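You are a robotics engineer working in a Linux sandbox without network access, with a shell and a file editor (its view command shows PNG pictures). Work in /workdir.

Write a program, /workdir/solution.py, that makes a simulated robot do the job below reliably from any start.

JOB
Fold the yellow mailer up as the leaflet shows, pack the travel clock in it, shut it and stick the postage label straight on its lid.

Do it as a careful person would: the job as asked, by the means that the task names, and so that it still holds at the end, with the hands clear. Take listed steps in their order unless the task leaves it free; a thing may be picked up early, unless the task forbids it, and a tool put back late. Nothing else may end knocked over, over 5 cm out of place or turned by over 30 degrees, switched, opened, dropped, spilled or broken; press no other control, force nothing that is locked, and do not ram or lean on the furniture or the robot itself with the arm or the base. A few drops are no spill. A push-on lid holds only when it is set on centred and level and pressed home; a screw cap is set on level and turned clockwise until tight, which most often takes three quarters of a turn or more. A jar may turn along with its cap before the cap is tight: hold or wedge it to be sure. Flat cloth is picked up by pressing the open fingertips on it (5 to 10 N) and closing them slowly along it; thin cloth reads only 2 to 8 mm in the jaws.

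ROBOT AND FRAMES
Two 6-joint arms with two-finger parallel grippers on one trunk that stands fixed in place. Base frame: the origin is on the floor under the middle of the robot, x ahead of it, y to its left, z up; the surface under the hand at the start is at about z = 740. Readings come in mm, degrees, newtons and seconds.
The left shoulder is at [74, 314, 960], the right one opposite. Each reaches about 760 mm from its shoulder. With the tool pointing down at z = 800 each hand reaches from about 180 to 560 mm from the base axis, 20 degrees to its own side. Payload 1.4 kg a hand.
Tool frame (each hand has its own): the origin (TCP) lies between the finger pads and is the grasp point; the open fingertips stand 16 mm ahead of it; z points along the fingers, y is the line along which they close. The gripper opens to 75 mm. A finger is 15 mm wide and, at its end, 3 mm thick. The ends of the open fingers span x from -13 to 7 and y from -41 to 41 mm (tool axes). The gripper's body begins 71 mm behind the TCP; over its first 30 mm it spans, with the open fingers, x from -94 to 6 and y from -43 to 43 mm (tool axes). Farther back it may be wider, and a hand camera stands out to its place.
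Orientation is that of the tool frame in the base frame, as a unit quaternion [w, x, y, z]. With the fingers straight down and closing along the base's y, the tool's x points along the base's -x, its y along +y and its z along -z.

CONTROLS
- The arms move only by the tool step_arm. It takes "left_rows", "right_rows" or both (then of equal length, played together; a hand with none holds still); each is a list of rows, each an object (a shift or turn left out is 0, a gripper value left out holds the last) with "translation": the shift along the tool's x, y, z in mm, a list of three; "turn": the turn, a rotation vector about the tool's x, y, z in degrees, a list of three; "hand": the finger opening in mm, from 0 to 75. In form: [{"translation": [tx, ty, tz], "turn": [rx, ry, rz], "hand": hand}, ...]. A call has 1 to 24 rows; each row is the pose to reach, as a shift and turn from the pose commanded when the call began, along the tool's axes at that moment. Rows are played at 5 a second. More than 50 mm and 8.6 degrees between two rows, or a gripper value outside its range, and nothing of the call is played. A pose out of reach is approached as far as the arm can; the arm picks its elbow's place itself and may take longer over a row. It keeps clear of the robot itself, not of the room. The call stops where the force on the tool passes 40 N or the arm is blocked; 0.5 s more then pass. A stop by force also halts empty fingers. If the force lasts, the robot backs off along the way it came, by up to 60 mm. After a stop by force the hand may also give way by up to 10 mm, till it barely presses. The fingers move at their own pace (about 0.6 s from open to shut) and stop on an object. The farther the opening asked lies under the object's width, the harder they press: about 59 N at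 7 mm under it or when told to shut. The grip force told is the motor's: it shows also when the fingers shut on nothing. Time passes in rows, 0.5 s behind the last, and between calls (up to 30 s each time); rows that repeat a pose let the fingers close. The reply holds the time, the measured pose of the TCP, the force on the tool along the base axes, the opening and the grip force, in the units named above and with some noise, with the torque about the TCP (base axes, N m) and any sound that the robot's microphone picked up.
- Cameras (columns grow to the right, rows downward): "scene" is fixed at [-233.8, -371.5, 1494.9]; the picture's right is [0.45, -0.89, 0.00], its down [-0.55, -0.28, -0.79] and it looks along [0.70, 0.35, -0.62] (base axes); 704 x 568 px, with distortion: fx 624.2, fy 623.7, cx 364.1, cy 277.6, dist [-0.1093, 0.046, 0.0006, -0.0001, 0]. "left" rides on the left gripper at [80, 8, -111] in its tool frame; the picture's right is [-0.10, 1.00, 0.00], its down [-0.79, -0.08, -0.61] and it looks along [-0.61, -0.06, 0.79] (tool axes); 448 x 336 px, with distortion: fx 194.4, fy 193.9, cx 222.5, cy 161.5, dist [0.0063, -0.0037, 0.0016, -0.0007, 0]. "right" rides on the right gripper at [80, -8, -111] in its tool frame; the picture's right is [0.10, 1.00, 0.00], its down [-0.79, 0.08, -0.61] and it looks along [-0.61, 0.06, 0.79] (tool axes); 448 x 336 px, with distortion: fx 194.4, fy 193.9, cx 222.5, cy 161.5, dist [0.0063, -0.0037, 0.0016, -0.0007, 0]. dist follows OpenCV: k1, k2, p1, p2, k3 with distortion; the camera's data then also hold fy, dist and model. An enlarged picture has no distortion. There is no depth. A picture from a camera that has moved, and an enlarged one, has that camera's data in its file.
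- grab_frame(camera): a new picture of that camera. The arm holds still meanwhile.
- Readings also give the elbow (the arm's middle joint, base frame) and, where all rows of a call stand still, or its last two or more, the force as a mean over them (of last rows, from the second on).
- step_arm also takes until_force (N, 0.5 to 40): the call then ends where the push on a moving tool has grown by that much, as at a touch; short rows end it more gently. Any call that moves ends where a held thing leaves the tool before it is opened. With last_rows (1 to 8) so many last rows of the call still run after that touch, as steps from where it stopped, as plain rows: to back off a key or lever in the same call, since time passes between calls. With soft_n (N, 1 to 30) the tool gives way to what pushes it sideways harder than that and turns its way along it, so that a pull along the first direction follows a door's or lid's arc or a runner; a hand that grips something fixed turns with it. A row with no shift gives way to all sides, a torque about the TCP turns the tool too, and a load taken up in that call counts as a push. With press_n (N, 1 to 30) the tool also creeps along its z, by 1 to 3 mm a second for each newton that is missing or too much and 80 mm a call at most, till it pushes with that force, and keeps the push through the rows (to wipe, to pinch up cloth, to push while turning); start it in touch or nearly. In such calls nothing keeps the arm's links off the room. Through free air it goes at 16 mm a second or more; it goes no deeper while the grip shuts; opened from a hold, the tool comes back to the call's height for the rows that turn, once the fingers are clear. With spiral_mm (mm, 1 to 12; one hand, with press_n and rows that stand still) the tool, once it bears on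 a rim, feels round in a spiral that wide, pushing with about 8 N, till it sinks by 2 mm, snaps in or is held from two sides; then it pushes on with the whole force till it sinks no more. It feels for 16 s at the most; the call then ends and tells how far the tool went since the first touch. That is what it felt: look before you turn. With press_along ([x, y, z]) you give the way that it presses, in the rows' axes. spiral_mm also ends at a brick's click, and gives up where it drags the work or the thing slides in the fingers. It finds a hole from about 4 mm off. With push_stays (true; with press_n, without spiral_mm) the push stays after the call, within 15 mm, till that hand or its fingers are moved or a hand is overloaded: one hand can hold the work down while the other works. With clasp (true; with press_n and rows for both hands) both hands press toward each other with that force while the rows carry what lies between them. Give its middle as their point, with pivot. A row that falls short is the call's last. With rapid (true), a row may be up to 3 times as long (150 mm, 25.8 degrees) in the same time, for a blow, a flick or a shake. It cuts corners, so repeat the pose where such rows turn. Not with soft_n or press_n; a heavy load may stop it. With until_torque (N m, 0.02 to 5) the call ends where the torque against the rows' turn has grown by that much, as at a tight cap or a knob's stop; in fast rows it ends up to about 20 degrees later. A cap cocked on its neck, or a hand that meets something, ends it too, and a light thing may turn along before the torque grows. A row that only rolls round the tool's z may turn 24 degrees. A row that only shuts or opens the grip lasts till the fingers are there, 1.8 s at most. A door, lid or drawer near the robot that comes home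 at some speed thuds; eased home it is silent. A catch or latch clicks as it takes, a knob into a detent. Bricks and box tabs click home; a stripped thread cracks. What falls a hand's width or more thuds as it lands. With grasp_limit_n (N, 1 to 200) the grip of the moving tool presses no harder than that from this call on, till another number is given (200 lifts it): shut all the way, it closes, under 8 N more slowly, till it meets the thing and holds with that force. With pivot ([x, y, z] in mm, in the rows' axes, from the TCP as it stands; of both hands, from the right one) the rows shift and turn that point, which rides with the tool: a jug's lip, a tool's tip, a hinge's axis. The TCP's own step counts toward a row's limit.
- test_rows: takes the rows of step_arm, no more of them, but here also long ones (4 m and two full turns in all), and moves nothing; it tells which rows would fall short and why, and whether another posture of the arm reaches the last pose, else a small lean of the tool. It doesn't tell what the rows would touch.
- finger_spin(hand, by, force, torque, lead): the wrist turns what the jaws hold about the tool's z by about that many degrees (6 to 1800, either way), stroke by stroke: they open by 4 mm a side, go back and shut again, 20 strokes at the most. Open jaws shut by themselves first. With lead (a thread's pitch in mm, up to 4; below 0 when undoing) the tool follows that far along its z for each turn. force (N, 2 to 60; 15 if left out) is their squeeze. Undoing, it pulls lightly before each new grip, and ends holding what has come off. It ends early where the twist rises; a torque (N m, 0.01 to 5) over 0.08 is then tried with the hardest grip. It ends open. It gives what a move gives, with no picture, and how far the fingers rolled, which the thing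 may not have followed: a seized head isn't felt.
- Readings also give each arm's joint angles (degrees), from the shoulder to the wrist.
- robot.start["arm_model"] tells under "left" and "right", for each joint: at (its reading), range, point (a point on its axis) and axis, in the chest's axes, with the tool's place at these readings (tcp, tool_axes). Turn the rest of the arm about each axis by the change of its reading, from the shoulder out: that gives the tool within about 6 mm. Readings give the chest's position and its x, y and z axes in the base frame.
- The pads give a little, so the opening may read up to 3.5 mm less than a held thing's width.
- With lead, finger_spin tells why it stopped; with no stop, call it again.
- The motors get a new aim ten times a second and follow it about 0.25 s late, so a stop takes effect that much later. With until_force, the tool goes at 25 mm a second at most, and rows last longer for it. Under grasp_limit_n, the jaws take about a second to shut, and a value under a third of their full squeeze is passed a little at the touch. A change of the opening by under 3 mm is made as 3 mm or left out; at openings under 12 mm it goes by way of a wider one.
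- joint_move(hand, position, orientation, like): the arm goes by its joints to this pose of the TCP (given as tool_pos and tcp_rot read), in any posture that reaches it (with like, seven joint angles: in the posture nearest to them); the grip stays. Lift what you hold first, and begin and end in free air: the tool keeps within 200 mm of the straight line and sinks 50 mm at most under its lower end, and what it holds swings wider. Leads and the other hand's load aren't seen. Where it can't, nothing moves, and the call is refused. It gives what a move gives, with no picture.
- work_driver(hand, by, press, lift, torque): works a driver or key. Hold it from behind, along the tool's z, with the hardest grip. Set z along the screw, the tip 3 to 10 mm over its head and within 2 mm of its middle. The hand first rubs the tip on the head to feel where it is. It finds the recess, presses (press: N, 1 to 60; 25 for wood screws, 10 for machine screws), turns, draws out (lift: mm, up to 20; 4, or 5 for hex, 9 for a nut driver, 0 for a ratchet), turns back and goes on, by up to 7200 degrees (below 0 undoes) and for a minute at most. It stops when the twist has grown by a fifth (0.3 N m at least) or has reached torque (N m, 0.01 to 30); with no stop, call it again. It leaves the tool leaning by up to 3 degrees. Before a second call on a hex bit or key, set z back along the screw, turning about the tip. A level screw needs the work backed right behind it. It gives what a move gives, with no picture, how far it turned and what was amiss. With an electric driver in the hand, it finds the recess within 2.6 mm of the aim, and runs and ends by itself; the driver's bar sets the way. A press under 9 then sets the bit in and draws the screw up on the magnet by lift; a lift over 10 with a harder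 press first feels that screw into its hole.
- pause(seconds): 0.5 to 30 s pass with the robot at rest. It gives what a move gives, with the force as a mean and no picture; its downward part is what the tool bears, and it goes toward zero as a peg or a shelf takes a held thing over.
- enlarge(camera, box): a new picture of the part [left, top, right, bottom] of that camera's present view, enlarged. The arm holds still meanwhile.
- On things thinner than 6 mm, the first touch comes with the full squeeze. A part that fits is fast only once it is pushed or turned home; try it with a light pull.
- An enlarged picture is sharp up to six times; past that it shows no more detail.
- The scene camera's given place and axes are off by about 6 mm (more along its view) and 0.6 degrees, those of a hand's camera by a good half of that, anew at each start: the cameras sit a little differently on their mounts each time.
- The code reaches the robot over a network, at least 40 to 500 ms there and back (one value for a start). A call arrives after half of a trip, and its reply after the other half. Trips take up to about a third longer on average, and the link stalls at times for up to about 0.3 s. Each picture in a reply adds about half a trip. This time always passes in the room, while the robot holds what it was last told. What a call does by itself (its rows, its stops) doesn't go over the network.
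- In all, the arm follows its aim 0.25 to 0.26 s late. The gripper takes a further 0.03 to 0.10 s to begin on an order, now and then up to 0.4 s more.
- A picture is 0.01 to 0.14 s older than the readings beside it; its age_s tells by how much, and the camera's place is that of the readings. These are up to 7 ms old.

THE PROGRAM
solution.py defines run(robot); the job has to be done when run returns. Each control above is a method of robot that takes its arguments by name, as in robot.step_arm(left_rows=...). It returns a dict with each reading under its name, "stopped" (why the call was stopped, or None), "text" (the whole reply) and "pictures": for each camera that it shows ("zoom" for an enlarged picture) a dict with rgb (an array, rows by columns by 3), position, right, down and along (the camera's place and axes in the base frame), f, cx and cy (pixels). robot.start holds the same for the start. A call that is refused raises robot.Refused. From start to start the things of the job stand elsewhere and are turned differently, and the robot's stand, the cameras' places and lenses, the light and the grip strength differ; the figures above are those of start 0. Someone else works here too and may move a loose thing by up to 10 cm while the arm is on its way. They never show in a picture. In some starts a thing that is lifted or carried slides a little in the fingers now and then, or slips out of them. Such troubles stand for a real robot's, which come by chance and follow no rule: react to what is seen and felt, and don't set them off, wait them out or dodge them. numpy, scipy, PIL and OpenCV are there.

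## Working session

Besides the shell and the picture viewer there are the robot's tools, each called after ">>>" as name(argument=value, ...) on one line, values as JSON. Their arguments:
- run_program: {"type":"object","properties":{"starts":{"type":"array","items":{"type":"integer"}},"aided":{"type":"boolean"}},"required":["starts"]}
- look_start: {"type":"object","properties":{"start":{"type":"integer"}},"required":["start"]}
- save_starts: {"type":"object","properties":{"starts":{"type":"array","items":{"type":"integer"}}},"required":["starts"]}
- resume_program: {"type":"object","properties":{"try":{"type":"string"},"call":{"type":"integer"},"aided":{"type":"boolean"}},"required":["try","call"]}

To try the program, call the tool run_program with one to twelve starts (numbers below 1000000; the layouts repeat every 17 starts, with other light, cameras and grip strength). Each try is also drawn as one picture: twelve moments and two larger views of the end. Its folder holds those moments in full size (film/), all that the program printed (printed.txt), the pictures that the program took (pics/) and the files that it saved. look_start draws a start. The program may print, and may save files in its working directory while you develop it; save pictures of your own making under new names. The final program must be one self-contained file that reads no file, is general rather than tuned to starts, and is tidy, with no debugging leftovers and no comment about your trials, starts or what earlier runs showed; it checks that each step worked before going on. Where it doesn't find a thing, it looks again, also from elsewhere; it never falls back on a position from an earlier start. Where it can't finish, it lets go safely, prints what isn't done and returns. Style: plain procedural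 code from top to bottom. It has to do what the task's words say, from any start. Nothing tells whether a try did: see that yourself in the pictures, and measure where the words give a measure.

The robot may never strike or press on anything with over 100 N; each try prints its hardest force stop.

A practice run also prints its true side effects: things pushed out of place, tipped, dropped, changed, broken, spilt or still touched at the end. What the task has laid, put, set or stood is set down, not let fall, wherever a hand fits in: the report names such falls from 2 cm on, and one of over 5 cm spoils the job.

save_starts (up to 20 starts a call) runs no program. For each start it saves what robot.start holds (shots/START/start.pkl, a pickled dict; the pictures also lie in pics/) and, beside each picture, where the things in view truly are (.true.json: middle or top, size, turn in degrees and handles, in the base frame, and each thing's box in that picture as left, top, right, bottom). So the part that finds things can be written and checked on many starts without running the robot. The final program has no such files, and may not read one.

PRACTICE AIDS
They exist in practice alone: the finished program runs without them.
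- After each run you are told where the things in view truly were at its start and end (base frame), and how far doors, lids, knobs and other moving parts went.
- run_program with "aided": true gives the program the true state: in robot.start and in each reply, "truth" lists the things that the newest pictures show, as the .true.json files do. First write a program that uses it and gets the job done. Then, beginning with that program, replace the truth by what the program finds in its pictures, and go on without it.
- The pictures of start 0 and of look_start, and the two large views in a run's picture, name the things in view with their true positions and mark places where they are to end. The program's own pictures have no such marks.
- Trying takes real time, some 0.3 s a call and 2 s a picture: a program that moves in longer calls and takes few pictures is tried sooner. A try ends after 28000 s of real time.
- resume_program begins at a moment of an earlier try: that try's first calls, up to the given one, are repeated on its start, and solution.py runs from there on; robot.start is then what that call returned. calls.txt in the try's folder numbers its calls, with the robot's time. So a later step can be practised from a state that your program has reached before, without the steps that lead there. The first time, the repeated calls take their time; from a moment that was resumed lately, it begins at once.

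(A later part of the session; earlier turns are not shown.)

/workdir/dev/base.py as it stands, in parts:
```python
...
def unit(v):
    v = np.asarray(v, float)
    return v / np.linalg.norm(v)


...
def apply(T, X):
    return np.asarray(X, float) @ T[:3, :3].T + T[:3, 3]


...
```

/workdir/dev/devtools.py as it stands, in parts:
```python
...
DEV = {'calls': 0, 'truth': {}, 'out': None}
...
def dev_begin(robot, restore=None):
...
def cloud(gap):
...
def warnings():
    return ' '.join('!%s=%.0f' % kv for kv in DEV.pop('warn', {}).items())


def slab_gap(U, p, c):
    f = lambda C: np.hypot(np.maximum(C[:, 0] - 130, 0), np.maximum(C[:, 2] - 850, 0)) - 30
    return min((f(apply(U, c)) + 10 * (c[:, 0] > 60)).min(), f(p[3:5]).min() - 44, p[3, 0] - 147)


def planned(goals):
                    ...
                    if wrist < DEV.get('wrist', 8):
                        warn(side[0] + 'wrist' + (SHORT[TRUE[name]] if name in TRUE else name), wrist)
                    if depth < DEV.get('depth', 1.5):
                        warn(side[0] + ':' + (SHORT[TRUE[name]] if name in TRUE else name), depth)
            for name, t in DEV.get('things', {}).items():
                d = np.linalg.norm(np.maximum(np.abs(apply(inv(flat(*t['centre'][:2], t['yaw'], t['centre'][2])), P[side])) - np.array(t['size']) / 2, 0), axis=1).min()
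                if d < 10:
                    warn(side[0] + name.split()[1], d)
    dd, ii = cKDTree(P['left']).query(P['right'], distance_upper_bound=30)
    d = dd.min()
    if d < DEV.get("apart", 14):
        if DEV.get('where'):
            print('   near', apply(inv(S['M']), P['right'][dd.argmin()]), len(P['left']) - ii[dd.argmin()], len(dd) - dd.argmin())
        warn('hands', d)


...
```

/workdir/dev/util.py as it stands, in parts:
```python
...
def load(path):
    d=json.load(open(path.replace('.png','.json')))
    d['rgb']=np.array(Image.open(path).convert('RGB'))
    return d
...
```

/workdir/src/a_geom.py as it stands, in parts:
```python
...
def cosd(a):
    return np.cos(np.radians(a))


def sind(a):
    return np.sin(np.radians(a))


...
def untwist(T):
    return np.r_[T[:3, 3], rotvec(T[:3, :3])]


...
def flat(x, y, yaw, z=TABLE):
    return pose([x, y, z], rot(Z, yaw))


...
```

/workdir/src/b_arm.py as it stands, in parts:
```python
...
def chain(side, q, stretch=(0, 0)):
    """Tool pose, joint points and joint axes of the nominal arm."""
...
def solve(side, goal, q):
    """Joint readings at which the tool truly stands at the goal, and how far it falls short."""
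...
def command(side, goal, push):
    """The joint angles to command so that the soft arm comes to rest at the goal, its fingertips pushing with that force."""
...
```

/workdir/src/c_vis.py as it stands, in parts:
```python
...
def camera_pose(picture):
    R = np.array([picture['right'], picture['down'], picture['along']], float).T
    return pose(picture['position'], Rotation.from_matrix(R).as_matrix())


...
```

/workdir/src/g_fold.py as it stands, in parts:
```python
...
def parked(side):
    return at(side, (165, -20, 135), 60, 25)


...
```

```bash
cd /workdir && ls runs/101_start209/pics runs/102_start210/pics | tr '\n' ' '; python3 - <<'E'
import cv2,glob,numpy as np
rows=[]
for d in ('101_start209','102_start210'):
    fs=sorted(glob.glob('runs/%s/pics/*.png'%d))[-3:]
    rows.append(np.hstack([cv2.resize(cv2.imread(f)[::-1,::-1] if 'scene' not in f else cv2.imread(f),(448,336)) for f in fs]))
cv2.imwrite('pics/m.png',np.vstack(rows))
E
cat src/g_fold.py
```

```text
runs/101_start209/pics: 447_left.json 447_left.png 448_right.json 448_right.png 449_scene.json 449_scene.png  runs/102_start210/pics: 412_left.json 412_left.png 413_right.json 413_right.png 414_scene.json 414_scene.png # ---------------------------------------------------------------- folding

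# A crease springs back the less, the longer it is held.
SET_TIME = 15


def own(side, p):
    """A point or direction in the mailer's frame, given with x toward the hand's own side."""
    return np.array([SIGN[side] * p[0], p[1], p[2]], float)


def pad(side, gap=0, x=6.5):
    """A point on the outer finger's pad (the inner finger's with a negative gap); by default its foremost corner."""
    return np.array([x, -SIGN[side] * gap / 2, 17.4])


def at(side, p, heading=90, lean=0, tilt=0, point=None):
    """Tool pose that puts a point of the tool at a place on the mailer (x toward the hand's own side)."""
    return S['M'] @ tip_at(own(side, p), rot(Z, 90) @ hand_axes(side, heading, lean, tilt), pad(side) if point is None else point)


def raised(T, height):
    return pose([0, 0, height]) @ T


def rise(side, height, hand=None):
    go(side, raised(S['aim'][side], height), hand)


def parked(side):
    return at(side, (165, -20, 135), 60, 25)


def shifted(T, x=0, y=0, z=0):
    """A pose shifted along the mailer's axes."""
    return pose(S['M'][:3, :3] @ [x, y, z]) @ T


def hold_down(side, x, y, gap=50, lean=40, force=16, heading=90, before=0, z=CARD):
    """Press the mailer on the table with both fingertips, coming down that much before the place."""
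    T = at(side, (x, y, z), heading, lean)
    go(side, [shifted(T, 0, -before, 70), shifted(T, 0, -before, 12), raised(T, 8)], gap)
    go(side, [raised(T, -1), (T, -force * Z)], rows=3)


def let_up(side, height=70, before=0):
    T = S['aim'][side]
    go(side, [(T, S['push'][side][2] / 2 * Z), T, raised(T, 3), raised(T, 8), shifted(T, 0, -before, 12), shifted(T, 0, -before, height)])


def catch_edge(side, x, y, heading, finger, gap, firm):
    """Get a fingertip under a flat panel: press the pad on its edge and rock the finger on the table.

    firm is the extra force for a stiff panel. An edge that has slipped off before is pressed harder."""
    def stance(past, z, lean=0, tilt=10, turn=10):
        return at(side, np.array([x, y, z]) + past * inward, heading + finger * turn, lean, finger * tilt, pad(side, finger * gap))
    firm += .6 * S['caught'].count((side, x))
    S['caught'].append((side, x))
    inward = finger * np.array([-cosd(heading), -sind(heading), 0])
    push = own(side, (4.7 + firm) * inward)
    go(side, [stance(-11, 50), stance(-10, 8)], gap)
    go(side, [(stance(past, 0), share * push - (2.5 + firm / 6) * Z) for past, share in ((-10, 0), (2, .4), (-1, 1))], mm=4, rows=3)
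    go(side, [(stance(-1, 0, 22, 10, 9), push - (1.5 + firm / 3) * Z), (stance(1, 0, 38, 26, 0), push - firm / 3 * Z)], rows=4)


def turn_up(side, x, y, heading, finger, length, force, top, seconds=0, start=0):
    """Get a finger behind a panel's free edge, turn the panel up about its crease and let it spring back."""
    gap = 40 if heading < 45 else 32
    inward = finger * np.array([-cosd(heading), -sind(heading), 0])

    def stance(a, load=1, back=0):
        out, along = sind(a) * Z - cosd(a) * inward, cosd(a) * Z + sind(a) * inward
        overlap = np.interp(a, [45, 85], [5, 10]) * out if start < 10 else 12 * (sind(max(a, 60)) * Z - cosd(max(a, 60)) * inward)
        p = np.array([x, y, CARD / 2]) + (length - back) * inward + length * out - overlap - 2 * along
        push = force * np.interp(a, [0, 130], [.75, 1.3]) * along - np.interp(a, [20, 45, 85], [3.5, 2.2, 0]) * out
        tilt = finger * np.interp(a, [50, 95, 130], [26, 0, -10])
        return at(side, p, heading, 38, tilt, pad(side, finger * gap)), own(side, load * push)
    if start < 10:
        catch_edge(side, x, y, heading, finger, gap, 2.5 * (force - 1.1))
    else:
        outside = stance(start, 0, 15)[0]
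        go(side, [raised(outside, 28), outside], gap)
        go(side, [stance(start, 0), stance(start + 3, .8)], mm=6, rows=2)
    go(side, [stance(a) for a in np.linspace(max(25, start), top, int(top / 12))], mm=6)
    if seconds:
        wait(seconds)
    go(side, [stance(.85 * top, .6), stance(.7 * top, .3), stance(.55 * top, 0), stance(.35 * top, 0), stance(.35 * top, 0, 22)], rows=2)


def reach_axes(side, places):
    """An orientation, as upright as may be, in which the shut fingertips reach all these places with room to spare."""
    for lean in (10, 0, 22, 34, -10):
        for heading in (30, 60, 5, 85):
            R = hand_axes(side, heading, lean)
            if all(wrist_points(side, tip_at(p + d, R)) is not None for p in places for d in (0, 70 * Z, (-25, 0, -25))):
                return R
    return None


def touch_spots(goal):
    """For each hand a spot on the flat blank, far from the other hand's, with its way to the goal and the hand's orientation."""
    spots = [(x, y, CARD) for x, y in mirrored([(115, 0), (165, 0), (105, 75), (60, -70), (55, 150), (30, 205)])]
    here, there, middle = apply(S['M'], spots), apply(goal, spots), apply(S['M'], [0, 50, 0])

    def rank(pair):
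        apart = min(here[pair[0], 1] - here[pair[1], 1], there[pair[0], 1] - there[pair[1], 1], 215)
        return .2 * np.linalg.norm(here[pair] - middle, axis=1).sum() + .3 * np.linalg.norm(here[pair].mean(0) - middle) - apart
    for pair in sorted(map(list, np.ndindex(len(spots), len(spots))), key=rank)[:14]:
        turns = [reach_axes(side, [1.2 * here[k] - .2 * there[k], 1.35 * there[k] - .35 * here[k]]) for side, k in zip(SIDES, pair)]
        if all(R is not None for R in turns):
            return zip(SIDES, here[pair], there[pair] - here[pair], turns)
    raise Failed('the flat mailer is out of reach')


def slide_blank(goal):
    """Drag the flat blank to a place with two fingertips. It follows them by about 70 %, so go in strokes."""
    marks = [(-110, 0, 0), (110, 0, 0), (0, 150, 0)]
    for _ in range(14):
        miss = np.linalg.norm(apply(goal, marks) - apply(S['M'], marks), axis=1).max()
        if miss < 14:
            return
        downs, strokes = [], []
        for side, p, d, R in touch_spots(between(S['M'], goal, min(1, 80 / miss))):
            A, B = tip_at(p - .2 * d, R, pad(side)), tip_at(p + 1.2 * d + 4 * d / miss, R, pad(side))
            push = S['M'][:3, :3].T @ (2.2 * d / max(np.linalg.norm(d), 8) - 6 * Z)
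            downs.append([raised(A, 60), raised(A, 8)])
            strokes.append([(A, -6 * Z), (A, push), (B, push), (B, -4 * Z), raised(B, 12)])
        move(*downs, hands=(0, 0))
        move(*strokes, mm=15, rows=2)
        find_blank()
    raise Failed('the flat mailer could not be slid to the working place')


def take_front_wall(side, height, lean):
    T = at(side, (45, -51.5 - height * cosd(S['angles']['front']), height), 90, lean, S['angles']['front'] - 89)
    go(side, raised(T, 85 - height), 30)
    go(side, [T, (T, None, 0)], rows=3)


def slide_box(goal):
    """Slide the mailer to a place: by its front wall while the lid is open, else between both hands."""
    if S['angles']['lid'] < 20:
        go('left', parked('left'))
        take_front_wall('right', 35, 28)
        go('right', goal @ inv(S['M']) @ S['aim']['right'], mm=8, rows=3)
        S['M'] = goal
        back_out('right')
        return
    for M, stops, mm in ((S['M'], ((125, 80, 0), (110, 32, 0)), 35), (S['M'], ((91, 32, 0), (90, 32, 3)), 6),
                         (goal, ((90, 32, 3),), 8), (goal, ((90, 32, 0), (110, 32, 0), (125, 80, 0)), 15)):
        S['M'] = M
        move(*[[(at(side, (x, -8, z), 90, 20, -15, pad(side, 0, -3)), own(side, -force * X), 50) for x, z, force in stops]
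               for side in SIDES], mm=mm, rows=3)


def raise_wing():
    move(at('left', (140, 110, 80), 10, 5, 10), at('right', (60, 135, 90), 90, 35))
    hold_down('right', 35, 148, 70, 35, 20)
    turn_up('left', 116.8, 156, 0, 1, 40.2, 2.4, 88)
    rise('left', 50)
    let_up('right', 70)
    S['angles']['left wing'] = 45


def break_creases():
    """Lift the blank by its left wing against the held front wall, then against the held floor."""
    def handle(a, crease=51.5, x=92, load=0):
        T = S['M'] @ about([0, crease, CARD / 2], X, a) @ inv(S['M']) @ on_panel('left wing', -x, 157)
        return T @ tip_at([0, 0, 0], rot(Z, 8) @ axes(X, x=-Y)), load * np.array([0, -sind(a), cosd(a)])

    def drag(x):
        S['M'] = flat(x, S['place'][1, 3], -90)
        go('left', handle(0), mm=10, rows=3)
    move(raised(handle(0, x=150)[0], 40), at('right', (60, -60, 90), 90, 38))
    go('left', [handle(0, x=135), handle(0)], 22, mm=20)
    grip('left', 0)
    drag(max(S['place'][0, 3], S['edge'] + 82))
    hold_down('right', 30, -70, 14, 38, 20)
    go('left', [handle(a, -51.5, load=1) for a in (15, 30, 45, 57, 68, 68, 68, 68)] + [handle(a, -51.5) for a in (54, 40, 26)], mm=25)
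    let_up('right', 50)
    go('left', handle(0), mm=25)
    drag(S['place'][0, 3])
    hold_down('right', 0, 5, 50, 38, 16)
    go('left', [handle(a, load=1.8) for a in (15, 32, 50, 68)], mm=15, hold=10)
    go('left', [handle(50), handle(33)], mm=15)
    grip('left', 22)
    go('left', handle(33, x=150))
    let_up('right', 90)
    rise('left', 50)
    S['angles'].update(front=27, back=32)


def twist_wing(side, angle, rest):
    """Take a wing of the upright lid by its faces and turn it to an angle, then back to where it will rest."""
    def handle(a, r=27):
        T = on_panel(name, SIGN[side] * (76.6 + r), 163, angles={name: a})
        return T @ pose(R=axes(own(side, (-1, -1, 0)), x=own(side, (1, -1, 0))))
    name = side + ' wing'
    now = S['angles'].get(name, 0)
    go(side, [raised(handle(now, 75), 15), handle(now)], 36)
    grip(side, 0)
    go(side, [handle(a) for a in np.linspace(now, angle, 9)[1:]], hold=8)
    go(side, [handle(a) for a in np.linspace(angle, rest, 4)[1:]])
    grip(side, 30)
    go(side, raised(handle(rest, 75), 15))
    S['angles'][name] = rest


def set_back_wall():
    def behind(a, x=86):
        r, drop = (133, 20) if a < 90 else (113, 0)
        T = at('right', (x, 56 + r * cosd(a), r * sind(a) - drop), np.interp(a, [45, 90], [90, 100]), 38)
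        return T, np.interp(a - rest, [0, 15, 100], [0, 1.6, 2.1]) * np.array([0, -sind(max(a, 90)), cosd(max(a, 90))])
    rest = S['angles']['back']
    first = pose(S['M'][:3, 1] * 16) @ behind(rest)[0]
    move(at('left', (180, 0, 90), 90, 35), [at('right', (120, 40, 120), 90, 38), pose(S['M'][:3, :3] @ [25, 0, 55]) @ first])
    hold_down('left', 172, 0, 70, 35, 25)
    go('right', first, 0)
    go('right', [behind(a) for a in np.linspace(rest, 90, 5)], mm=15)
    go('right', [behind(a) for a in np.linspace(102, 148, 5)], mm=15)
    wait(SET_TIME)
    go('right', [(behind(a)[0], None) for a in (130, 110, 90, 68)] + [behind(68, 140)[0]], mm=20)
    let_up('left')
    S['angles']['back'] = 82


def watch(side, target=(70, 0, 25), heading=45, lean=28, distance=120):
    """Tool pose from which the hand's camera sees a place past the fingertips."""
    return at(side, target, heading, lean, point=[0, 0, 16 + distance])


def set_front_wall():
    move(at('left', (100, -35, 90), 70, 34), at('right', (90, -70, 90), 90, 38), hands=(14, 32))
    hold_down('left', 42, 11, 14, 36, 25, 70, 35)
    turn_up('right', 45, -99.6, 90, -1, 48.1, 4, 146, SET_TIME, S['angles']['front'])
    rise('right', 60)
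    go('right', parked('right'))
    let_up('left', 70, 30)
    S['angles']['front'] = 70


def hold_box(side):
    """Make room with the other hand, then press on the floor between the walls, or on the front wall once that is fast."""
    go(OTHER[side], at(OTHER[side], (160, -25, 110), 45, 20))
    if 'front' in S['locked']:
        take_front_wall(side, 25, 36)
        go(side, S['aim'][side], push=-15 * Z, rows=3)
    else:
        hold_down(side, 45, -12, 24, 31, 20, 81, 9)


def release_box(side, height=70):
    if 'front' in S['locked']:
        back_out(side, 30, 55)
    else:
        let_up(side, height)


def fold_ear(side, wall):
    """Sweep an ear far past its right angle with a fingertip, low down so that its wall stays put."""
    def stance(a, load=1, r=39, wider=0):
        if wall == 'back':
            gap, breaking, posture = 0, 1, (0, np.interp(a, [0, 50], [0, 38]), np.interp(r, [42, 62], [26, 16]))
        else:
            gap, breaking, posture = 32 + wider, 2.6, (88, np.interp(a, [0, 80], [20, 44]), np.interp(a, [60, 120], [-27, -12]))
        T = inv(S['M']) @ on_panel(name, SIGN[side] * (84.9 + r), np.interp(a, [0, 70], [64, 70]) * way, -2, {name: a})
        force = load * np.interp(a, [0, 12, 30, 60, 130], [0, breaking, breaking, 1.2, 1.5])
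        return at(side, own(side, (*T[:2, 3], max(T[2, 3], 11))), *posture, pad(side, -gap, 3)), force * T[:3, 2], gap
    name, way = '%s %s ear' % (side, wall), 1 if wall == 'back' else -1
    first = stance(-14, 0, 63, 20)
    go(side, [(raised(first[0], 60), *first[1:]), first, first, first, stance(-21, 0, 42, 20)], mm=10)
    go(side, [stance(a) for a in (0, 12, 25, 40)], rows=4)
    go(side, [stance(a) for a in (60, 80, 100, 116, 130)], rows=2)
    wait(SET_TIME)
    go(side, [stance(115, .5, 36), stance(90, 0, 35), stance(65, 0, 36), stance(45, 0)], rows=3)
    rise(side, 60)
    S['angles'][name] = 83


def fold_ears(side, least):
    hold_box(OTHER[side])
    if S['angles'][side + ' wing'] > 22:
        twist_wing(side, -25, 5)
    for wall in ('front', 'back') if S['angles'][side + ' front ear'] < least else ('back',):
        go(side, at(side, (150, -25, 105), 50, 20))
        fold_ear(side, wall)
    go(side, watch(side, (95, 0, 25), 60))
    release_box(OTHER[side])


def raise_side_wall(side):
    hold_box(OTHER[side])
    turn_up(side, 193, 0, 0, 1, 104.5, 1.1, 95)
    rise(side, 60)
    release_box(OTHER[side])
    S['angles'].update({side + ' outer': 43, side + ' top': 3, side + ' inner': 3})


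def rolling(side, outer, roll, tilt, force, gap, r=41, inward=0):
    """The hand with its inner fingertip on the inner wall, at these angles of the outer wall and of the roll."""
    top = min(.7 * roll, 75)
    T = inv(S['M']) @ on_panel(side + ' inner', SIGN[side] * (143.1 + r), 0, -2,
                               {side + ' outer': outer, side + ' top': top, side + ' inner': roll - top})
    return at(side, own(side, T[:3, 3]), 0, 34, tilt, pad(side, -gap)), force * T[:3, 2] - own(side, inward * X), gap


def roll_side_wall(side):
    """Stand the side wall up with the inner finger and roll it over the ears."""
    rest, roll = S['angles'][side + ' outer'], S['angles'][side + ' top'] + S['angles'][side + ' inner']
    if roll < 45:
        first = rolling(side, max(rest - 18, 10), 0, 22, 0, 14, 56)
        go(side, [raised(first[0], 50), first], 14)
        go(side, [rolling(side, *p) for p in ((rest - 5, 0, 22, .5, 14, 41, 1), (70, 8, 20, 1.1, 14), (86, 16, 15, 1.2, 14))], mm=10)
        go(side, [rolling(side, 86, 16 + gap / 8, 15, 1.2, gap) for gap in range(20, 57, 6)])
        way = [(86, 50, 15, 1.5, 56), (86, 75, 15, 1.8, 56), (86, 95, 15, 2, 56)]
    else:
        first = rolling(side, rest - 6, roll - 6, 24, 0, 64)
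        go(side, [raised(first[0], 40), first], 64)
        way = [(rest + 6, roll, 24, 1, 52), (78, roll, 18, 1.8, 52)]
    go(side, [rolling(side, *p) for p in way + [(86, 110, 15, 2.2, 56), (86, 125, 15, 2.2, 56), (88, 135, 10, 1, 45)]], mm=6)


def pinch_side_wall(side):
    way = [rolling(side, 89, a, tilt, 1, gap) for a, tilt, gap in ((150, 6, 34), (162, 3, 26))]
    go(side, way + [(at(side, (84, 0, 11), 0, 33, 1), -2 * Z, gap) for gap in (18, 0)], rows=3)
    grip(side, 0, grasp_limit_n=30)


def stand_wall(side, wall):
    """Take the front or back wall by its ear and turn it upright."""
    def handle(a, bend=70):
        R = axes(-way * own(side, (sind(lean), cosd(lean), 0)), x=way * own(side, X))
        return on_panel(ear, SIGN[side] * (124 + 3 * way), 69 * way, angles={wall: a, ear: bend}) @ tip_at([0, 0, 0], R, pad(side))
    way, now, ear = 1 if wall == 'back' else -1, S['angles'][wall], '%s %s ear' % (side, wall)
    lean = 31 + 12 * way
    for bend in (70, 48):
        go(side, [handle(90, bend) @ pose(-58 * Z), handle(now, bend)], 34 - 4 * way)
        grip(side, 0)
        if opening(side) > 1:
            break
    go(side, [(handle(a), -f * Z) for a, f in ((now, 3), ((now + 90) / 2, 8), (91, 10), (90, 1))] + [handle(90, 86)], rows=2)
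    grip(side, 22)
    go(side, [handle(90, 80) @ pose(-20 * Z), handle(90, 68) @ pose(-50 * Z)])
    S['angles'][wall] = max(now, 82)


def seat_tab(side):
    """Rock the pinch inward and back: the inner fingertip rubs the inner wall down until its tab sits in the slot."""
    def stance(a):
        return at(side, (80, -3, 11 - a / 8), 0, 31, -a, pad(side, -9 - .6 * a))
    go(side, (S['aim'][side], -10 * Z), rows=3, grasp_limit_n=36)
    for angles in ((4, 8), (12, 16), (20, 24)):
        go(side, [(stance(a), own(side, (2, 0, -18))) for a in angles], rows=3)
    go(side, [(stance(10), -14 * Z), (stance(0), -6 * Z)], rows=3, grasp_limit_n=30)


def lock_side_wall(side):
    """Roll a side wall over the ears and seat its tab; the other hand stands the front and back walls up if they are still loose."""
    def stand_walls():
        for wall in loose:
            stand_wall(other, wall)
        go(other, parked(other))
    other, clicks = OTHER[side], S['clicks']
    loose = [wall for wall in ('front', 'back') if wall not in S['locked']]
    hold_box(other)
    roll_side_wall(side)
    S['angles'].update({side + ' outer': 52, side + ' top': 33, side + ' inner': 70, side + ' front ear': 82, side + ' back ear': 82})
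    release_box(other, 62)
    try:
        stand_walls()
        pinch_side_wall(side)
        for _ in range(3):
            stand_walls()
            seat_tab(side)
            if S['clicks'] > clicks:
                break
        if loose:
            seat_tab(side)
    finally:
        if S['clicks'] > clicks:
            S['locked'] |= {side + part for part in (' outer', ' top', ' inner', ' front ear', ' back ear')} | {'front', 'back'}
            S['angles'].update(dict.fromkeys(S['locked'], 90))
    go(side, S['aim'][side], 34, rows=4, grasp_limit_n=200)
    go(side, [at(side, (84, -5, 40), 0, 34, -5), at(side, (86, -5, 80), 0, 34)], 54)
```

View /workdir/pics/m.png

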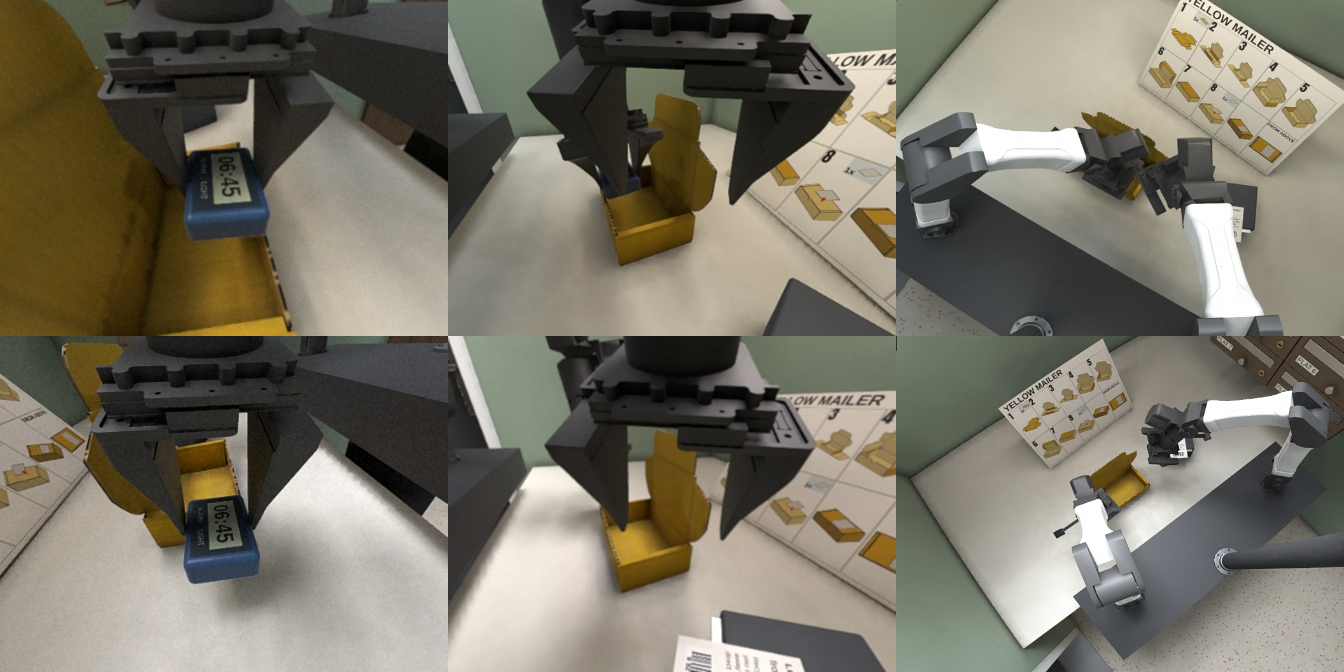

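```bash
cd /workdir && for d in runs/08[2-9]*_start* runs/09*_start*; do [ -f $d/notes.txt ] && awk -v d=$(basename $d) '/would meet|held thing|out of reach/{m=m " [" $1 " " substr($0,index($0,"row"),100) "]"} /^==/{if(m){print d, $2,$3, m}; m=""}' $d/notes.txt; done | sed 's/the arm would //g; s/degrees//g' | cut -c1-230; for r in 082_start3 082_start6 093_start25 093_start44; do echo "-- $r"; grep -B3 -A1 "== take_clock" runs/$r/notes.txt | cut -c1-130 | head -12; done; cat dry; cat dev/t.py
```

```text
082_start1 inspect 483  [#471 row 7 (row 7: meet the other arm; short by 13.0 mm and 1.0 )]
082_start1 slide_box 488  [#486 row 4 (right hand): the held thing left the tool; the commanded pose is now the measured one]
084_start15 inspect 353  [#341 row 1 (row 1: the arm can't take that pose from this posture; short by 0.0 mm and 8.0 )]
088_start19 pinch_side_wall left  [#262 row 9 (left hand): the held thing left the tool; the commanded pose is now the measured one]
088_start19 pinch_side_wall right  [#316 row 9 (right hand): the held thing left the tool; the commanded pose is now the measured one]
088_start22 inspect 570  [#558 row 8 (row 8: meet the other arm; short by 17.0 mm and 1.0 )]
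088_start34 pinch_side_wall right  [#314 row 9 (right hand): the held thing left the tool; the commanded pose is now the measured one]
099_start40 pinch_side_wall right  [#331 row 9 (right hand): the held thing left the tool; the commanded pose is now the measured one]
-- 082_start3
#312 t652 L(-275 -72 172) e(1 3 1) f(0 0 0) o74.5  |  
#314 t654 L(-355 -5 93) e(0 1 0) f(0 0 0) o74.5  |  
#316 t656 L(-354 -12 52) e(1 -1 0) f(0 0 0) o74.5  |  
== take_clock 317 
#318 t657 L(-354 -9 151) e(1 2 0) f(0 0 0) o74.5  |  
--
#329 t672 L(-355 -9 3) e(0 0 -1) f(0 0 0) o74.5  |  !lclock=2
#330 t675 L(-354 -10 1) e(0 -1 -2) f(0 0 1) o49.4  |  !lclock=0
#331 t676 L(-354 -8 14) e(0 1 -1) f(0 0 1) o49.4  |  !lclock=0
== take_clock 331 12
#332 t681 L(-156 -27 20) e(0 0 -1) f(0 0 1) o49.4  |  !lclock=0
-- 082_start6
#327 t694 L(-166 -18 136) e(-1 2 1) f(0 0 -1) o74.9 R(165 -22 130) e(0 -2 -5) f(2 1 2) o74.9  |   stops so far: 1, the hardest at 
#328 t696 L(-257 -65 173) e(-2 2 2) f(0 0 -1) o74.9  |   stops so far: 1, the hardest at 54 N
#330 t699 L(-366 -25 93) e(-1 -1 0) f(0 0 0) o74.9  |   stops so far: 1, the hardest at 54 N
== take_clock 331 
#332 t701 L(-367 -24 191) e(-2 0 -2) f(0 0 1) o74.9  |   stops so far: 1, the hardest at 54 N
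--
#343 t716 L(-356 -25 3) e(0 -1 0) f(0 0 0) o74.9  |  !lclock=6 stops so far: 1, the hardest at 54 N
#344 t719 L(-355 -26 2) e(1 -2 -2) f(0 0 1) o49.4  |  !lclock=0 stops so far: 1, the hardest at 54 N
#345 t720 L(-355 -24 14) e(0 0 -1) f(0 0 1) o49.4  |  !lclock=0 stops so far: 1, the hardest at 54 N
== take_clock 345 12
#346 t724 L(-155 -29 22) e(1 -2 1) f(0 0 -2) o49.4  |  !lclock=0 stops so far: 1, the hardest at 54 N
-- 093_start25
#327 t683 L(-293 -81 171) e(-1 0 0) f(0 0 0) o74.9  |  
#329 t686 L(-327 54 93) e(-1 1 0) f(0 0 0) o74.9  |  
#331 t687 L(-325 50 51) e(-1 1 0) f(0 0 0) o74.9  |  
== take_clock 332 
#333 t689 L(-325 49 149) e(0 0 -2) f(0 0 1) o74.9  |  
--
#344 t703 L(-263 -7 3) e(1 0 0) f(0 0 0) o74.9  |  
#345 t706 L(-264 -7 1) e(0 -1 -2) f(0 0 2) o49.3  |  !lclock=0
#346 t707 L(-263 -7 13) e(0 -1 -2) f(0 0 1) o49.3  |  !lclock=0
== take_clock 346 12
#347 t712 L(-156 -27 19) e(0 0 -2) f(0 0 2) o49.3  |  !lclock=0
-- 093_start44
#53 t57 L(-250 22 4) e(0 -1 1) f(0 0 -1) o75.0  |  !lclock=8
#54 t60 L(-251 22 4) e(-1 -2 1) f(0 0 -1) o49.4  |  !lclock=0
#55 t61 L(-251 22 14) e(0 -2 -1) f(0 0 1) o49.4  |  !lclock=0
== take_clock 55 12
#56 t64 L(-267 189 15) e(0 -1 0) f(0 0 0) o49.4  |  !lclock=0
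--
#376 t753 L(-260 -70 172) e(0 0 1) f(0 0 0) o74.4  |  
#378 t756 L(-373 95 92) e(0 0 -1) f(0 0 0) o74.4  |  
#380 t758 L(-372 92 50) e(-1 1 -1) f(0 0 1) o74.4  |  
== take_clock 381 
#382 t759 L(-373 92 150) e(-1 1 -2) f(0 0 1) o74.4  |  
--
#!/usr/bin/env python3
"""./dry [x]: play dev/x.py's motions without a robot and print reach and clearance warnings."""
import sys,os,glob,traceback
os.chdir('/tmp')
for f in sorted(glob.glob('/workdir/src/[a-y]_*.py'))+['/workdir/dev/devtools.py','/workdir/dev/%s.py'%(sys.argv[1:] or ['x'])[0]]: exec(compile(open(f).read(),f,'exec'))
note=print; DRY=1
def play(paths,**o):
    DEV['g0']=dict(S['hand']); n=max(map(len,paths.values())); DEV['rows']=DEV.get('rows',0)+n+4
    for i in range(n):
        g={s:p[min(i,len(p)-1)] for s,p in paths.items()}
        for s in g:
            command(s,g[s][0],g[s][2])
            if g[s][1] is not None: S['hand'][s]=g[s][1]
        planned(g)
        DEV.setdefault('rec',[]).append(([n for f in traceback.extract_stack() if f.name not in ('play','move','go','<module>','g','grip') for n in (f.name,f.lineno)],{s:(inv(S['M'])@g[s][0],S['hand'][s],S['M'][:3,:3].T@g[s][2]) for s in g}))
    for s in paths: S['aim'][s],_,S['push'][s]=paths[s][-1]
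    w=warnings()
    if DEV.get('quiet'): w=' '.join(x for x in w.split() if ':' not in x or float(x.split('=')[1])<DEV['quiet'])
    if w: print(' '.join('%s:%d'%(f.name,f.lineno) for f in traceback.extract_stack() if f.name not in ('play','move','go','<module>','g','grip','run','achieve')),w)
    return True
felt=lambda s:np.zeros(3)
tool=lambda s:S['aim'][s]
opening=lambda s:S['hand'][s]
for n in ('look','prepare','zoom','shot','checkpoint','wait','learn_lag','scan_crease','survey'): globals()[n]=lambda *a,**k:None
let_go=anchor=lambda:None
refine=survey=clock_packed=holds_clock=lambda *a,**k:1
spot_clock=lambda v:DEV.get('clock',flat(450,380,12))
spot_label=lambda v:DEV.get('label',flat(484,-257,-108,815))
fit_label=lambda v,L,*a:L
_seat=seat_tab
def seat_tab(s): _seat(s); S['clicks']+=1
import types
_main=run
run(types.SimpleNamespace(start={},Refused=ValueError))
print('seconds',DEV.get('rows',0)/5)
YY=int(os.environ.get("YY",50))
def run(robot):
    dev_begin(robot,('027_start8','placed'))
    S.update(angles=dict.fromkeys(NAMES[1:], 0),clicks=0,edge=270,locked=set(),M=flat(330,YY,-90),place=flat(365,YY,-90)); DEV['quiet']=-2.5
    raise_walls(); close_sides(); pack(); shut(); stick_label()
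    pickle.dump(DEV['rec'],open('/tmp/rec.pkl','wb'))
```

```bash
cd /workdir && sed -i 's/distance_upper_bound=30/distance_upper_bound=90/' dev/devtools.py && cat > dev/u.py <<'E'
import json
def run(robot):
    dev_begin(robot,('027_start8','placed'))
    S.update(angles=dict.fromkeys(NAMES[1:], 0),clicks=0,edge=270,locked=set(),M=flat(380,70,-90),place=flat(365,70,-90)); DEV['quiet']=-200
    DEV['apart']=90; DEV['where']=1
    for side,f in (('left','447_left'),('right','448_right')):
        j=json.load(open('/workdir/runs/101_start209/pics/%s.json'%f))
        T=camera_pose(j)@inv(S['mount'][side]); S['cal'][side]*=0
        S['q'][side]=solve(side,T,S['q'][side])[0]; S['aim'][side]=T; print(side,S['q'][side],apply(inv(S['M'])@T,TIP), untwist(inv(parked(side))@T))
    S['hand'].update(left=49,right=75)
    planned({}); print(warnings())
E
./dry u; sed 's/DEV\[.quiet.\]=-2.5/DEV["quiet"]=-200; DEV["apart"]=48/' dev/t.py > dev/v.py; ./dry v | grep hands | sed 's/![lr][a-z:A-Z]*=-\?[0-9]*//g'
```

```text
left [ 42.82  22.12 114.11  26.52  87.8  -48.41] [  9.76 -23.09  74.62] [-105.93  -90.87  119.6    -0.65    8.45   32.14]
right [ 33.27  13.23 109.64  33.97  80.99 -25.23] [151.42  -5.11 142.48] [-14.16  -5.55   2.74   2.     0.34  -0.8 ]
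   near [ 90.89 -27.66 271.79] 152 2425
!hands=3
seconds 0.0
raise_walls:88 perform:37 attempt:28 raise_wing:159 turn_up:84 !hands=15
raise_walls:88 perform:37 attempt:28 raise_wing:159 turn_up:87 !hands=23
raise_walls:91 perform:37 attempt:28 set_front_wall:235 turn_up:84 !hands=14 
raise_walls:91 perform:37 attempt:28 set_front_wall:235 turn_up:87  !hands=16
close_sides:123 turn_ears_in:103 perform:37 attempt:28 fold_ears:286 fold_ear:273 !hands=43
close_sides:123 turn_ears_in:103 perform:37 attempt:28 fold_ears:286 fold_ear:275 !hands=46
close_sides:123 turn_ears_in:103 perform:37 attempt:28 fold_ears:286 fold_ear:273 !hands=45
close_sides:123 turn_ears_in:103 perform:37 attempt:28 fold_ears:286 fold_ear:275 !hands=48
close_sides:123 turn_ears_in:103 perform:37 attempt:28 fold_ears:286 fold_ear:273 !hands=43
close_sides:123 turn_ears_in:103 perform:37 attempt:28 fold_ears:286 fold_ear:275 !hands=46
close_sides:123 turn_ears_in:103 perform:37 attempt:28 fold_ears:286 fold_ear:273 !hands=45
close_sides:123 turn_ears_in:103 perform:37 attempt:28 fold_ears:286 fold_ear:275 !hands=48
close_sides:125 close_side:112 perform:37 attempt:28 raise_side_wall:293 turn_up:84 !hands=24
close_sides:125 close_side:112 perform:37 attempt:28 raise_side_wall:293 turn_up:87 !hands=40
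close_sides:125 close_side:114 perform:37 attempt:28 lock_side_wall:366 roll_side_wall:320 !hands=26
close_sides:125 close_side:114 perform:37 attempt:28 lock_side_wall:368 release_box:256 let_up:48 !hands=31
close_sides:125 close_side:114 perform:37 attempt:28 lock_side_wall:370 stand_walls:361 stand_wall:337 !hands=42
close_sides:125 close_side:114 perform:37 attempt:28 lock_side_wall:370 stand_walls:361 stand_wall:337 !hands=40
close_sides:125 close_side:114 perform:37 attempt:28 lock_side_wall:370 stand_walls:361 stand_wall:341 !hands=46
close_sides:125 close_side:114 perform:37 attempt:28 lock_side_wall:370 stand_walls:361 stand_wall:342 !hands=46
close_sides:125 close_side:114 perform:37 attempt:28 lock_side_wall:370 stand_walls:361 stand_wall:343 !hands=44
close_sides:125 close_side:114 perform:37 attempt:28 lock_side_wall:370 stand_walls:361 stand_wall:337 !hands=48
close_sides:125 close_side:114 perform:37 attempt:28 lock_side_wall:373 stand_walls:361 stand_wall:337 !hands=24
close_sides:125 close_side:114 perform:37 attempt:28 lock_side_wall:373 stand_walls:361 stand_wall:338 !hands=25
close_sides:125 close_side:114 perform:37 attempt:28 lock_side_wall:373 stand_walls:361 stand_wall:337 !hands=22
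close_sides:125 close_side:114 perform:37 attempt:28 lock_side_wall:373 stand_walls:361 stand_wall:338 !hands=34
close_sides:125 close_side:114 perform:37 attempt:28 lock_side_wall:373 stand_walls:361 stand_wall:341 !hands=28
close_sides:125 close_side:114 perform:37 attempt:28 lock_side_wall:373 stand_walls:361 stand_wall:342 !hands=28
close_sides:125 close_side:114 perform:37 attempt:28 lock_side_wall:373 stand_walls:361 stand_wall:343 !hands=30
close_sides:125 close_side:114 perform:37 attempt:28 lock_side_wall:373 stand_walls:361 stand_wall:337 !hands=32
close_sides:125 close_side:114 perform:37 attempt:28 lock_side_wall:373 stand_walls:361 stand_wall:341 !hands=38
close_sides:125 close_side:114 perform:37 attempt:28 lock_side_wall:373 stand_walls:361 stand_wall:342 !hands=38
close_sides:125 close_side:112 perform:37 attempt:28 raise_side_wall:293 turn_up:84 !hands=26
close_sides:125 close_side:112 perform:37 attempt:28 raise_side_wall:293 turn_up:87 !hands=42
close_sides:125 close_side:114 perform:37 attempt:28 lock_side_wall:366 roll_side_wall:320 !hands=45
pack:131 perform:37 attempt:28 pack_clock:185 set_clock_down:164 !hands=24
pack:131 perform:37 attempt:28 pack_clock:185 set_clock_down:164 !hands=29 
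pack:131 perform:37 attempt:28 pack_clock:185 set_clock_down:164  !hands=34
pack:131 perform:37 attempt:28 pack_clock:185 set_clock_down:165  !hands=33
pack:131 perform:37 attempt:28 pack_clock:185 set_clock_down:166 !hands=35
pack:131 perform:37 attempt:28 pack_clock:186 !hands=35
shut:139 perform:37 attempt:28 bend_tuck:69 !hands=34
shut:139 perform:37 attempt:28 bend_tuck:70 !hands=38
shut:139 perform:37 attempt:28 bend_tuck:73 !hands=36
shut:139 perform:37 attempt:28 bend_tuck:73 !hands=36
shut:139 perform:37 attempt:28 bend_tuck:73 !hands=36
shut:139 perform:37 attempt:28 bend_tuck:73 !hands=36
shut:139 perform:37 attempt:28 bend_tuck:73 !hands=36
shut:139 perform:37 attempt:28 bend_tuck:73 !hands=36
shut:139 perform:37 attempt:28 bend_tuck:73 !hands=36
shut:139 perform:37 attempt:28 bend_tuck:73 !hands=36
shut:139 perform:37 attempt:28 bend_tuck:73 !hands=36
shut:139 perform:37 attempt:28 bend_tuck:73 !hands=36
shut:139 perform:37 attempt:28 bend_tuck:75 !hands=37
shut:141 perform:37 attempt:28 lower_lid:125 back_box:101  !hands=28
shut:141 perform:37 attempt:28 lower_lid:125 back_box:102 !hands=28
shut:141 perform:37 attempt:28 lower_lid:128 carry:109 !hands=28
shut:141 perform:37 attempt:28 lower_lid:128 carry:109 !hands=41
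shut:141 perform:37 attempt:28 lower_lid:131 let_up:48 !hands=44
shut:141 perform:37 attempt:28 lower_lid:132 !hands=43
shut:142 attempt:28 press_lid:140 hold_down:42 !hands=34
shut:142 attempt:28 press_lid:140 hold_down:43 !hands=31
shut:142 attempt:28 press_lid:142 let_up:48 !hands=31
stick_label:157 attempt:28 take_label:237 !hands=26
stick_label:157 attempt:28 take_label:239 !hands=30
stick_label:159 attempt:28 lay_label:254 !hands=32
stick_label:159 attempt:28 lay_label:255 hold_down:42 !hands=23
stick_label:159 attempt:28 lay_label:255 hold_down:43 !hands=22
stick_label:159 attempt:28 lay_label:256 !hands=14
stick_label:159 attempt:28 lay_label:257 !hands=18
stick_label:159 attempt:28 lay_label:258 !hands=39
stick_label:159 attempt:28 lay_label:262 !hands=39
stick_label:159 attempt:28 lay_label:262 !hands=39
stick_label:159 attempt:28 lay_label:262 !hands=39
stick_label:159 attempt:28 lay_label:263 let_up:48 !hands=27
stick_label:159 attempt:28 lay_label:264 !hands=45
```

```bash
cd /workdir && nproc && cat > dev/mc.py <<'E'
"""Clearances in the read frame for the recorded dry path, under the calibrations of earlier runs."""
import sys,os,glob,types
for f in sorted(glob.glob('/workdir/src/[a-y]_*.py'))+['/workdir/dev/devtools.py']: exec(compile(open(f).read(),f,'exec'))
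from scipy.spatial import cKDTree
from multiprocessing import Pool
rec=pickle.load(open('/tmp/rec.pkl','rb'))
ONLY=sys.argv[1:]
ball = np.array([unit(v) for v in np.random.RandomState(0).randn(40, 3)]) * 45
def body(side,q,gap):
    T,p,a=chain(side,q)
    ax = -SIGN[side] * a[4]; e = unit(np.cross(ax, [.3, .2, 1])); g = np.cross(ax, e)
    t=np.arange(0,360,20); ring=cosd(t)[:,None]*e+sind(t)[:,None]*g
    motor=[p[4]+h*ax+k*ring for h in (-30,5,38) for k in (38,19)]
    return np.concatenate([apply(T,cloud(gap))]+motor+[ball + x for x in (p[3], (p[3] + p[4]) / 2, (2 * p[3] + p[2]) / 3)]),T,p
def one(d):
    cps=sorted(glob.glob(d+'/cp_*.pkl'),key=lambda f:int(f.split('_')[-1][:-4]))
    cps=[c for c in cps if int(c.split('_')[-1][:-4])>200]
    if not cps: return None
    st=pickle.load(open(cps[0],'rb'))[0]; S.update(st); y=S['place'][1,3]
    out={}; cur={}
    for i,(stack,g) in enumerate(rec):
        names=stack[::2]; key=' '.join('%s:%d'%(n,l) for n,l in zip(stack[::2],stack[1::2]) if n not in ('run','achieve','perform','attempt','raise_walls','close_sides','close_side','turn_ears_in','shut','pack','stick_label'))
        M=flat(365,y,-90) if 'raise_walls' in names else flat(np.interp(y,[110,190],[388,380]),y,-90) if 'close_sides' in names else flat(380,np.interp(y,[20,60,190],[20,60,90]),-90)
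        for s,(T,gap,push) in g.items(): cur[s]=[M@T,gap,M[:3,:3]@push,None]
        if i%2 or len(cur)<2 or ONLY and not any(o in names for o in ONLY): continue
        for s,c in cur.items():
            if c[3] is None:
                q=command(s,c[0],c[2]); c[3],T,p=body(s,q,c[1])
                for k,v in ((s[0]+'slab',slab_gap(T,p,cloud(c[1]))),(s[0]+'short',14-solve(s,c[0],S['q'][s])[1]*2)):
                    out[key,k]=min(out.get((key,k),99),v)
        v=cKDTree(cur['left'][3],balanced_tree=False).query(cur['right'][3],distance_upper_bound=30)[0].min()
        out[key,'hands']=min(out.get((key,'hands'),99),v,30)
    return out
if __name__=='__main__':
    ds=[d for d in sorted(glob.glob('/workdir/runs/0[789]*_start*')) if len(glob.glob(d+'/cp_*'))>25]
    res=[r for r in Pool(os.cpu_count()).map(one,ds) if r]
    print(len(res))
    for k in res[0]:
        v=np.sort([r[k] for r in res if k in r])
        if v[0]<9: print('%-62s %-6s'%k,v[:5].round(),np.median(v).round())
E
export OMP_NUM_THREADS=1 OPENBLAS_NUM_THREADS=1; time python3 dev/mc.py
```

```text
2
53
raise_wing:157                                                 rshort [7. 7. 8. 9. 9.] 14.0
raise_wing:158 hold_down:42                                    rshort [-4. -4. -3. -3. -3.] 14.0
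raise_wing:158 hold_down:43                                    rshort [-1. -1.  0.  1.  1.] 14.0
raise_wing:159 turn_up:79 catch_edge:61                        rshort [-1. -1.  0.  1.  1.] 14.0
raise_wing:161 let_up:48                                       rshort [-4. -4. -3. -3. -3.] 14.0
break_creases:184                                              lshort [6. 6. 7. 7. 7.] 10.0
set_back_wall:216                                              rshort [1. 1. 2. 2. 2.] 14.0
set_back_wall:218                                              rshort [1. 1. 2. 2. 2.] 14.0
set_back_wall:219                                              rshort [6. 6. 7. 7. 8.] 14.0
fold_ears:283 twist_wing:202                                   lshort [-11. -11. -11. -10. -10.] 8.0
fold_ears:283 twist_wing:203                                   lshort [4. 4. 4. 5. 5.] 14.0
lock_side_wall:374 seat_tab:31 seat_tab:353                    rshort [7. 7. 9. 9. 9.] 14.0
pack_clock:185 set_clock_down:164                              hands  [2. 3. 3. 3. 3.] 7.0
pack_clock:185 set_clock_down:165                              hands  [5. 6. 6. 6. 6.] 18.0
lay_label:255 hold_down:43                                     hands  [0. 0. 1. 1. 1.] 6.0
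lay_label:256                                                  hands  [0. 0. 0. 0. 0.] 1.0
lay_label:257                                                  hands  [0. 0. 1. 1. 1.] 3.0
lay_label:258                                                  hands  [7. 7. 7. 8. 8.] 21.0
real	3m52.258s
user	6m51.092s
sys	0m0.227s
```

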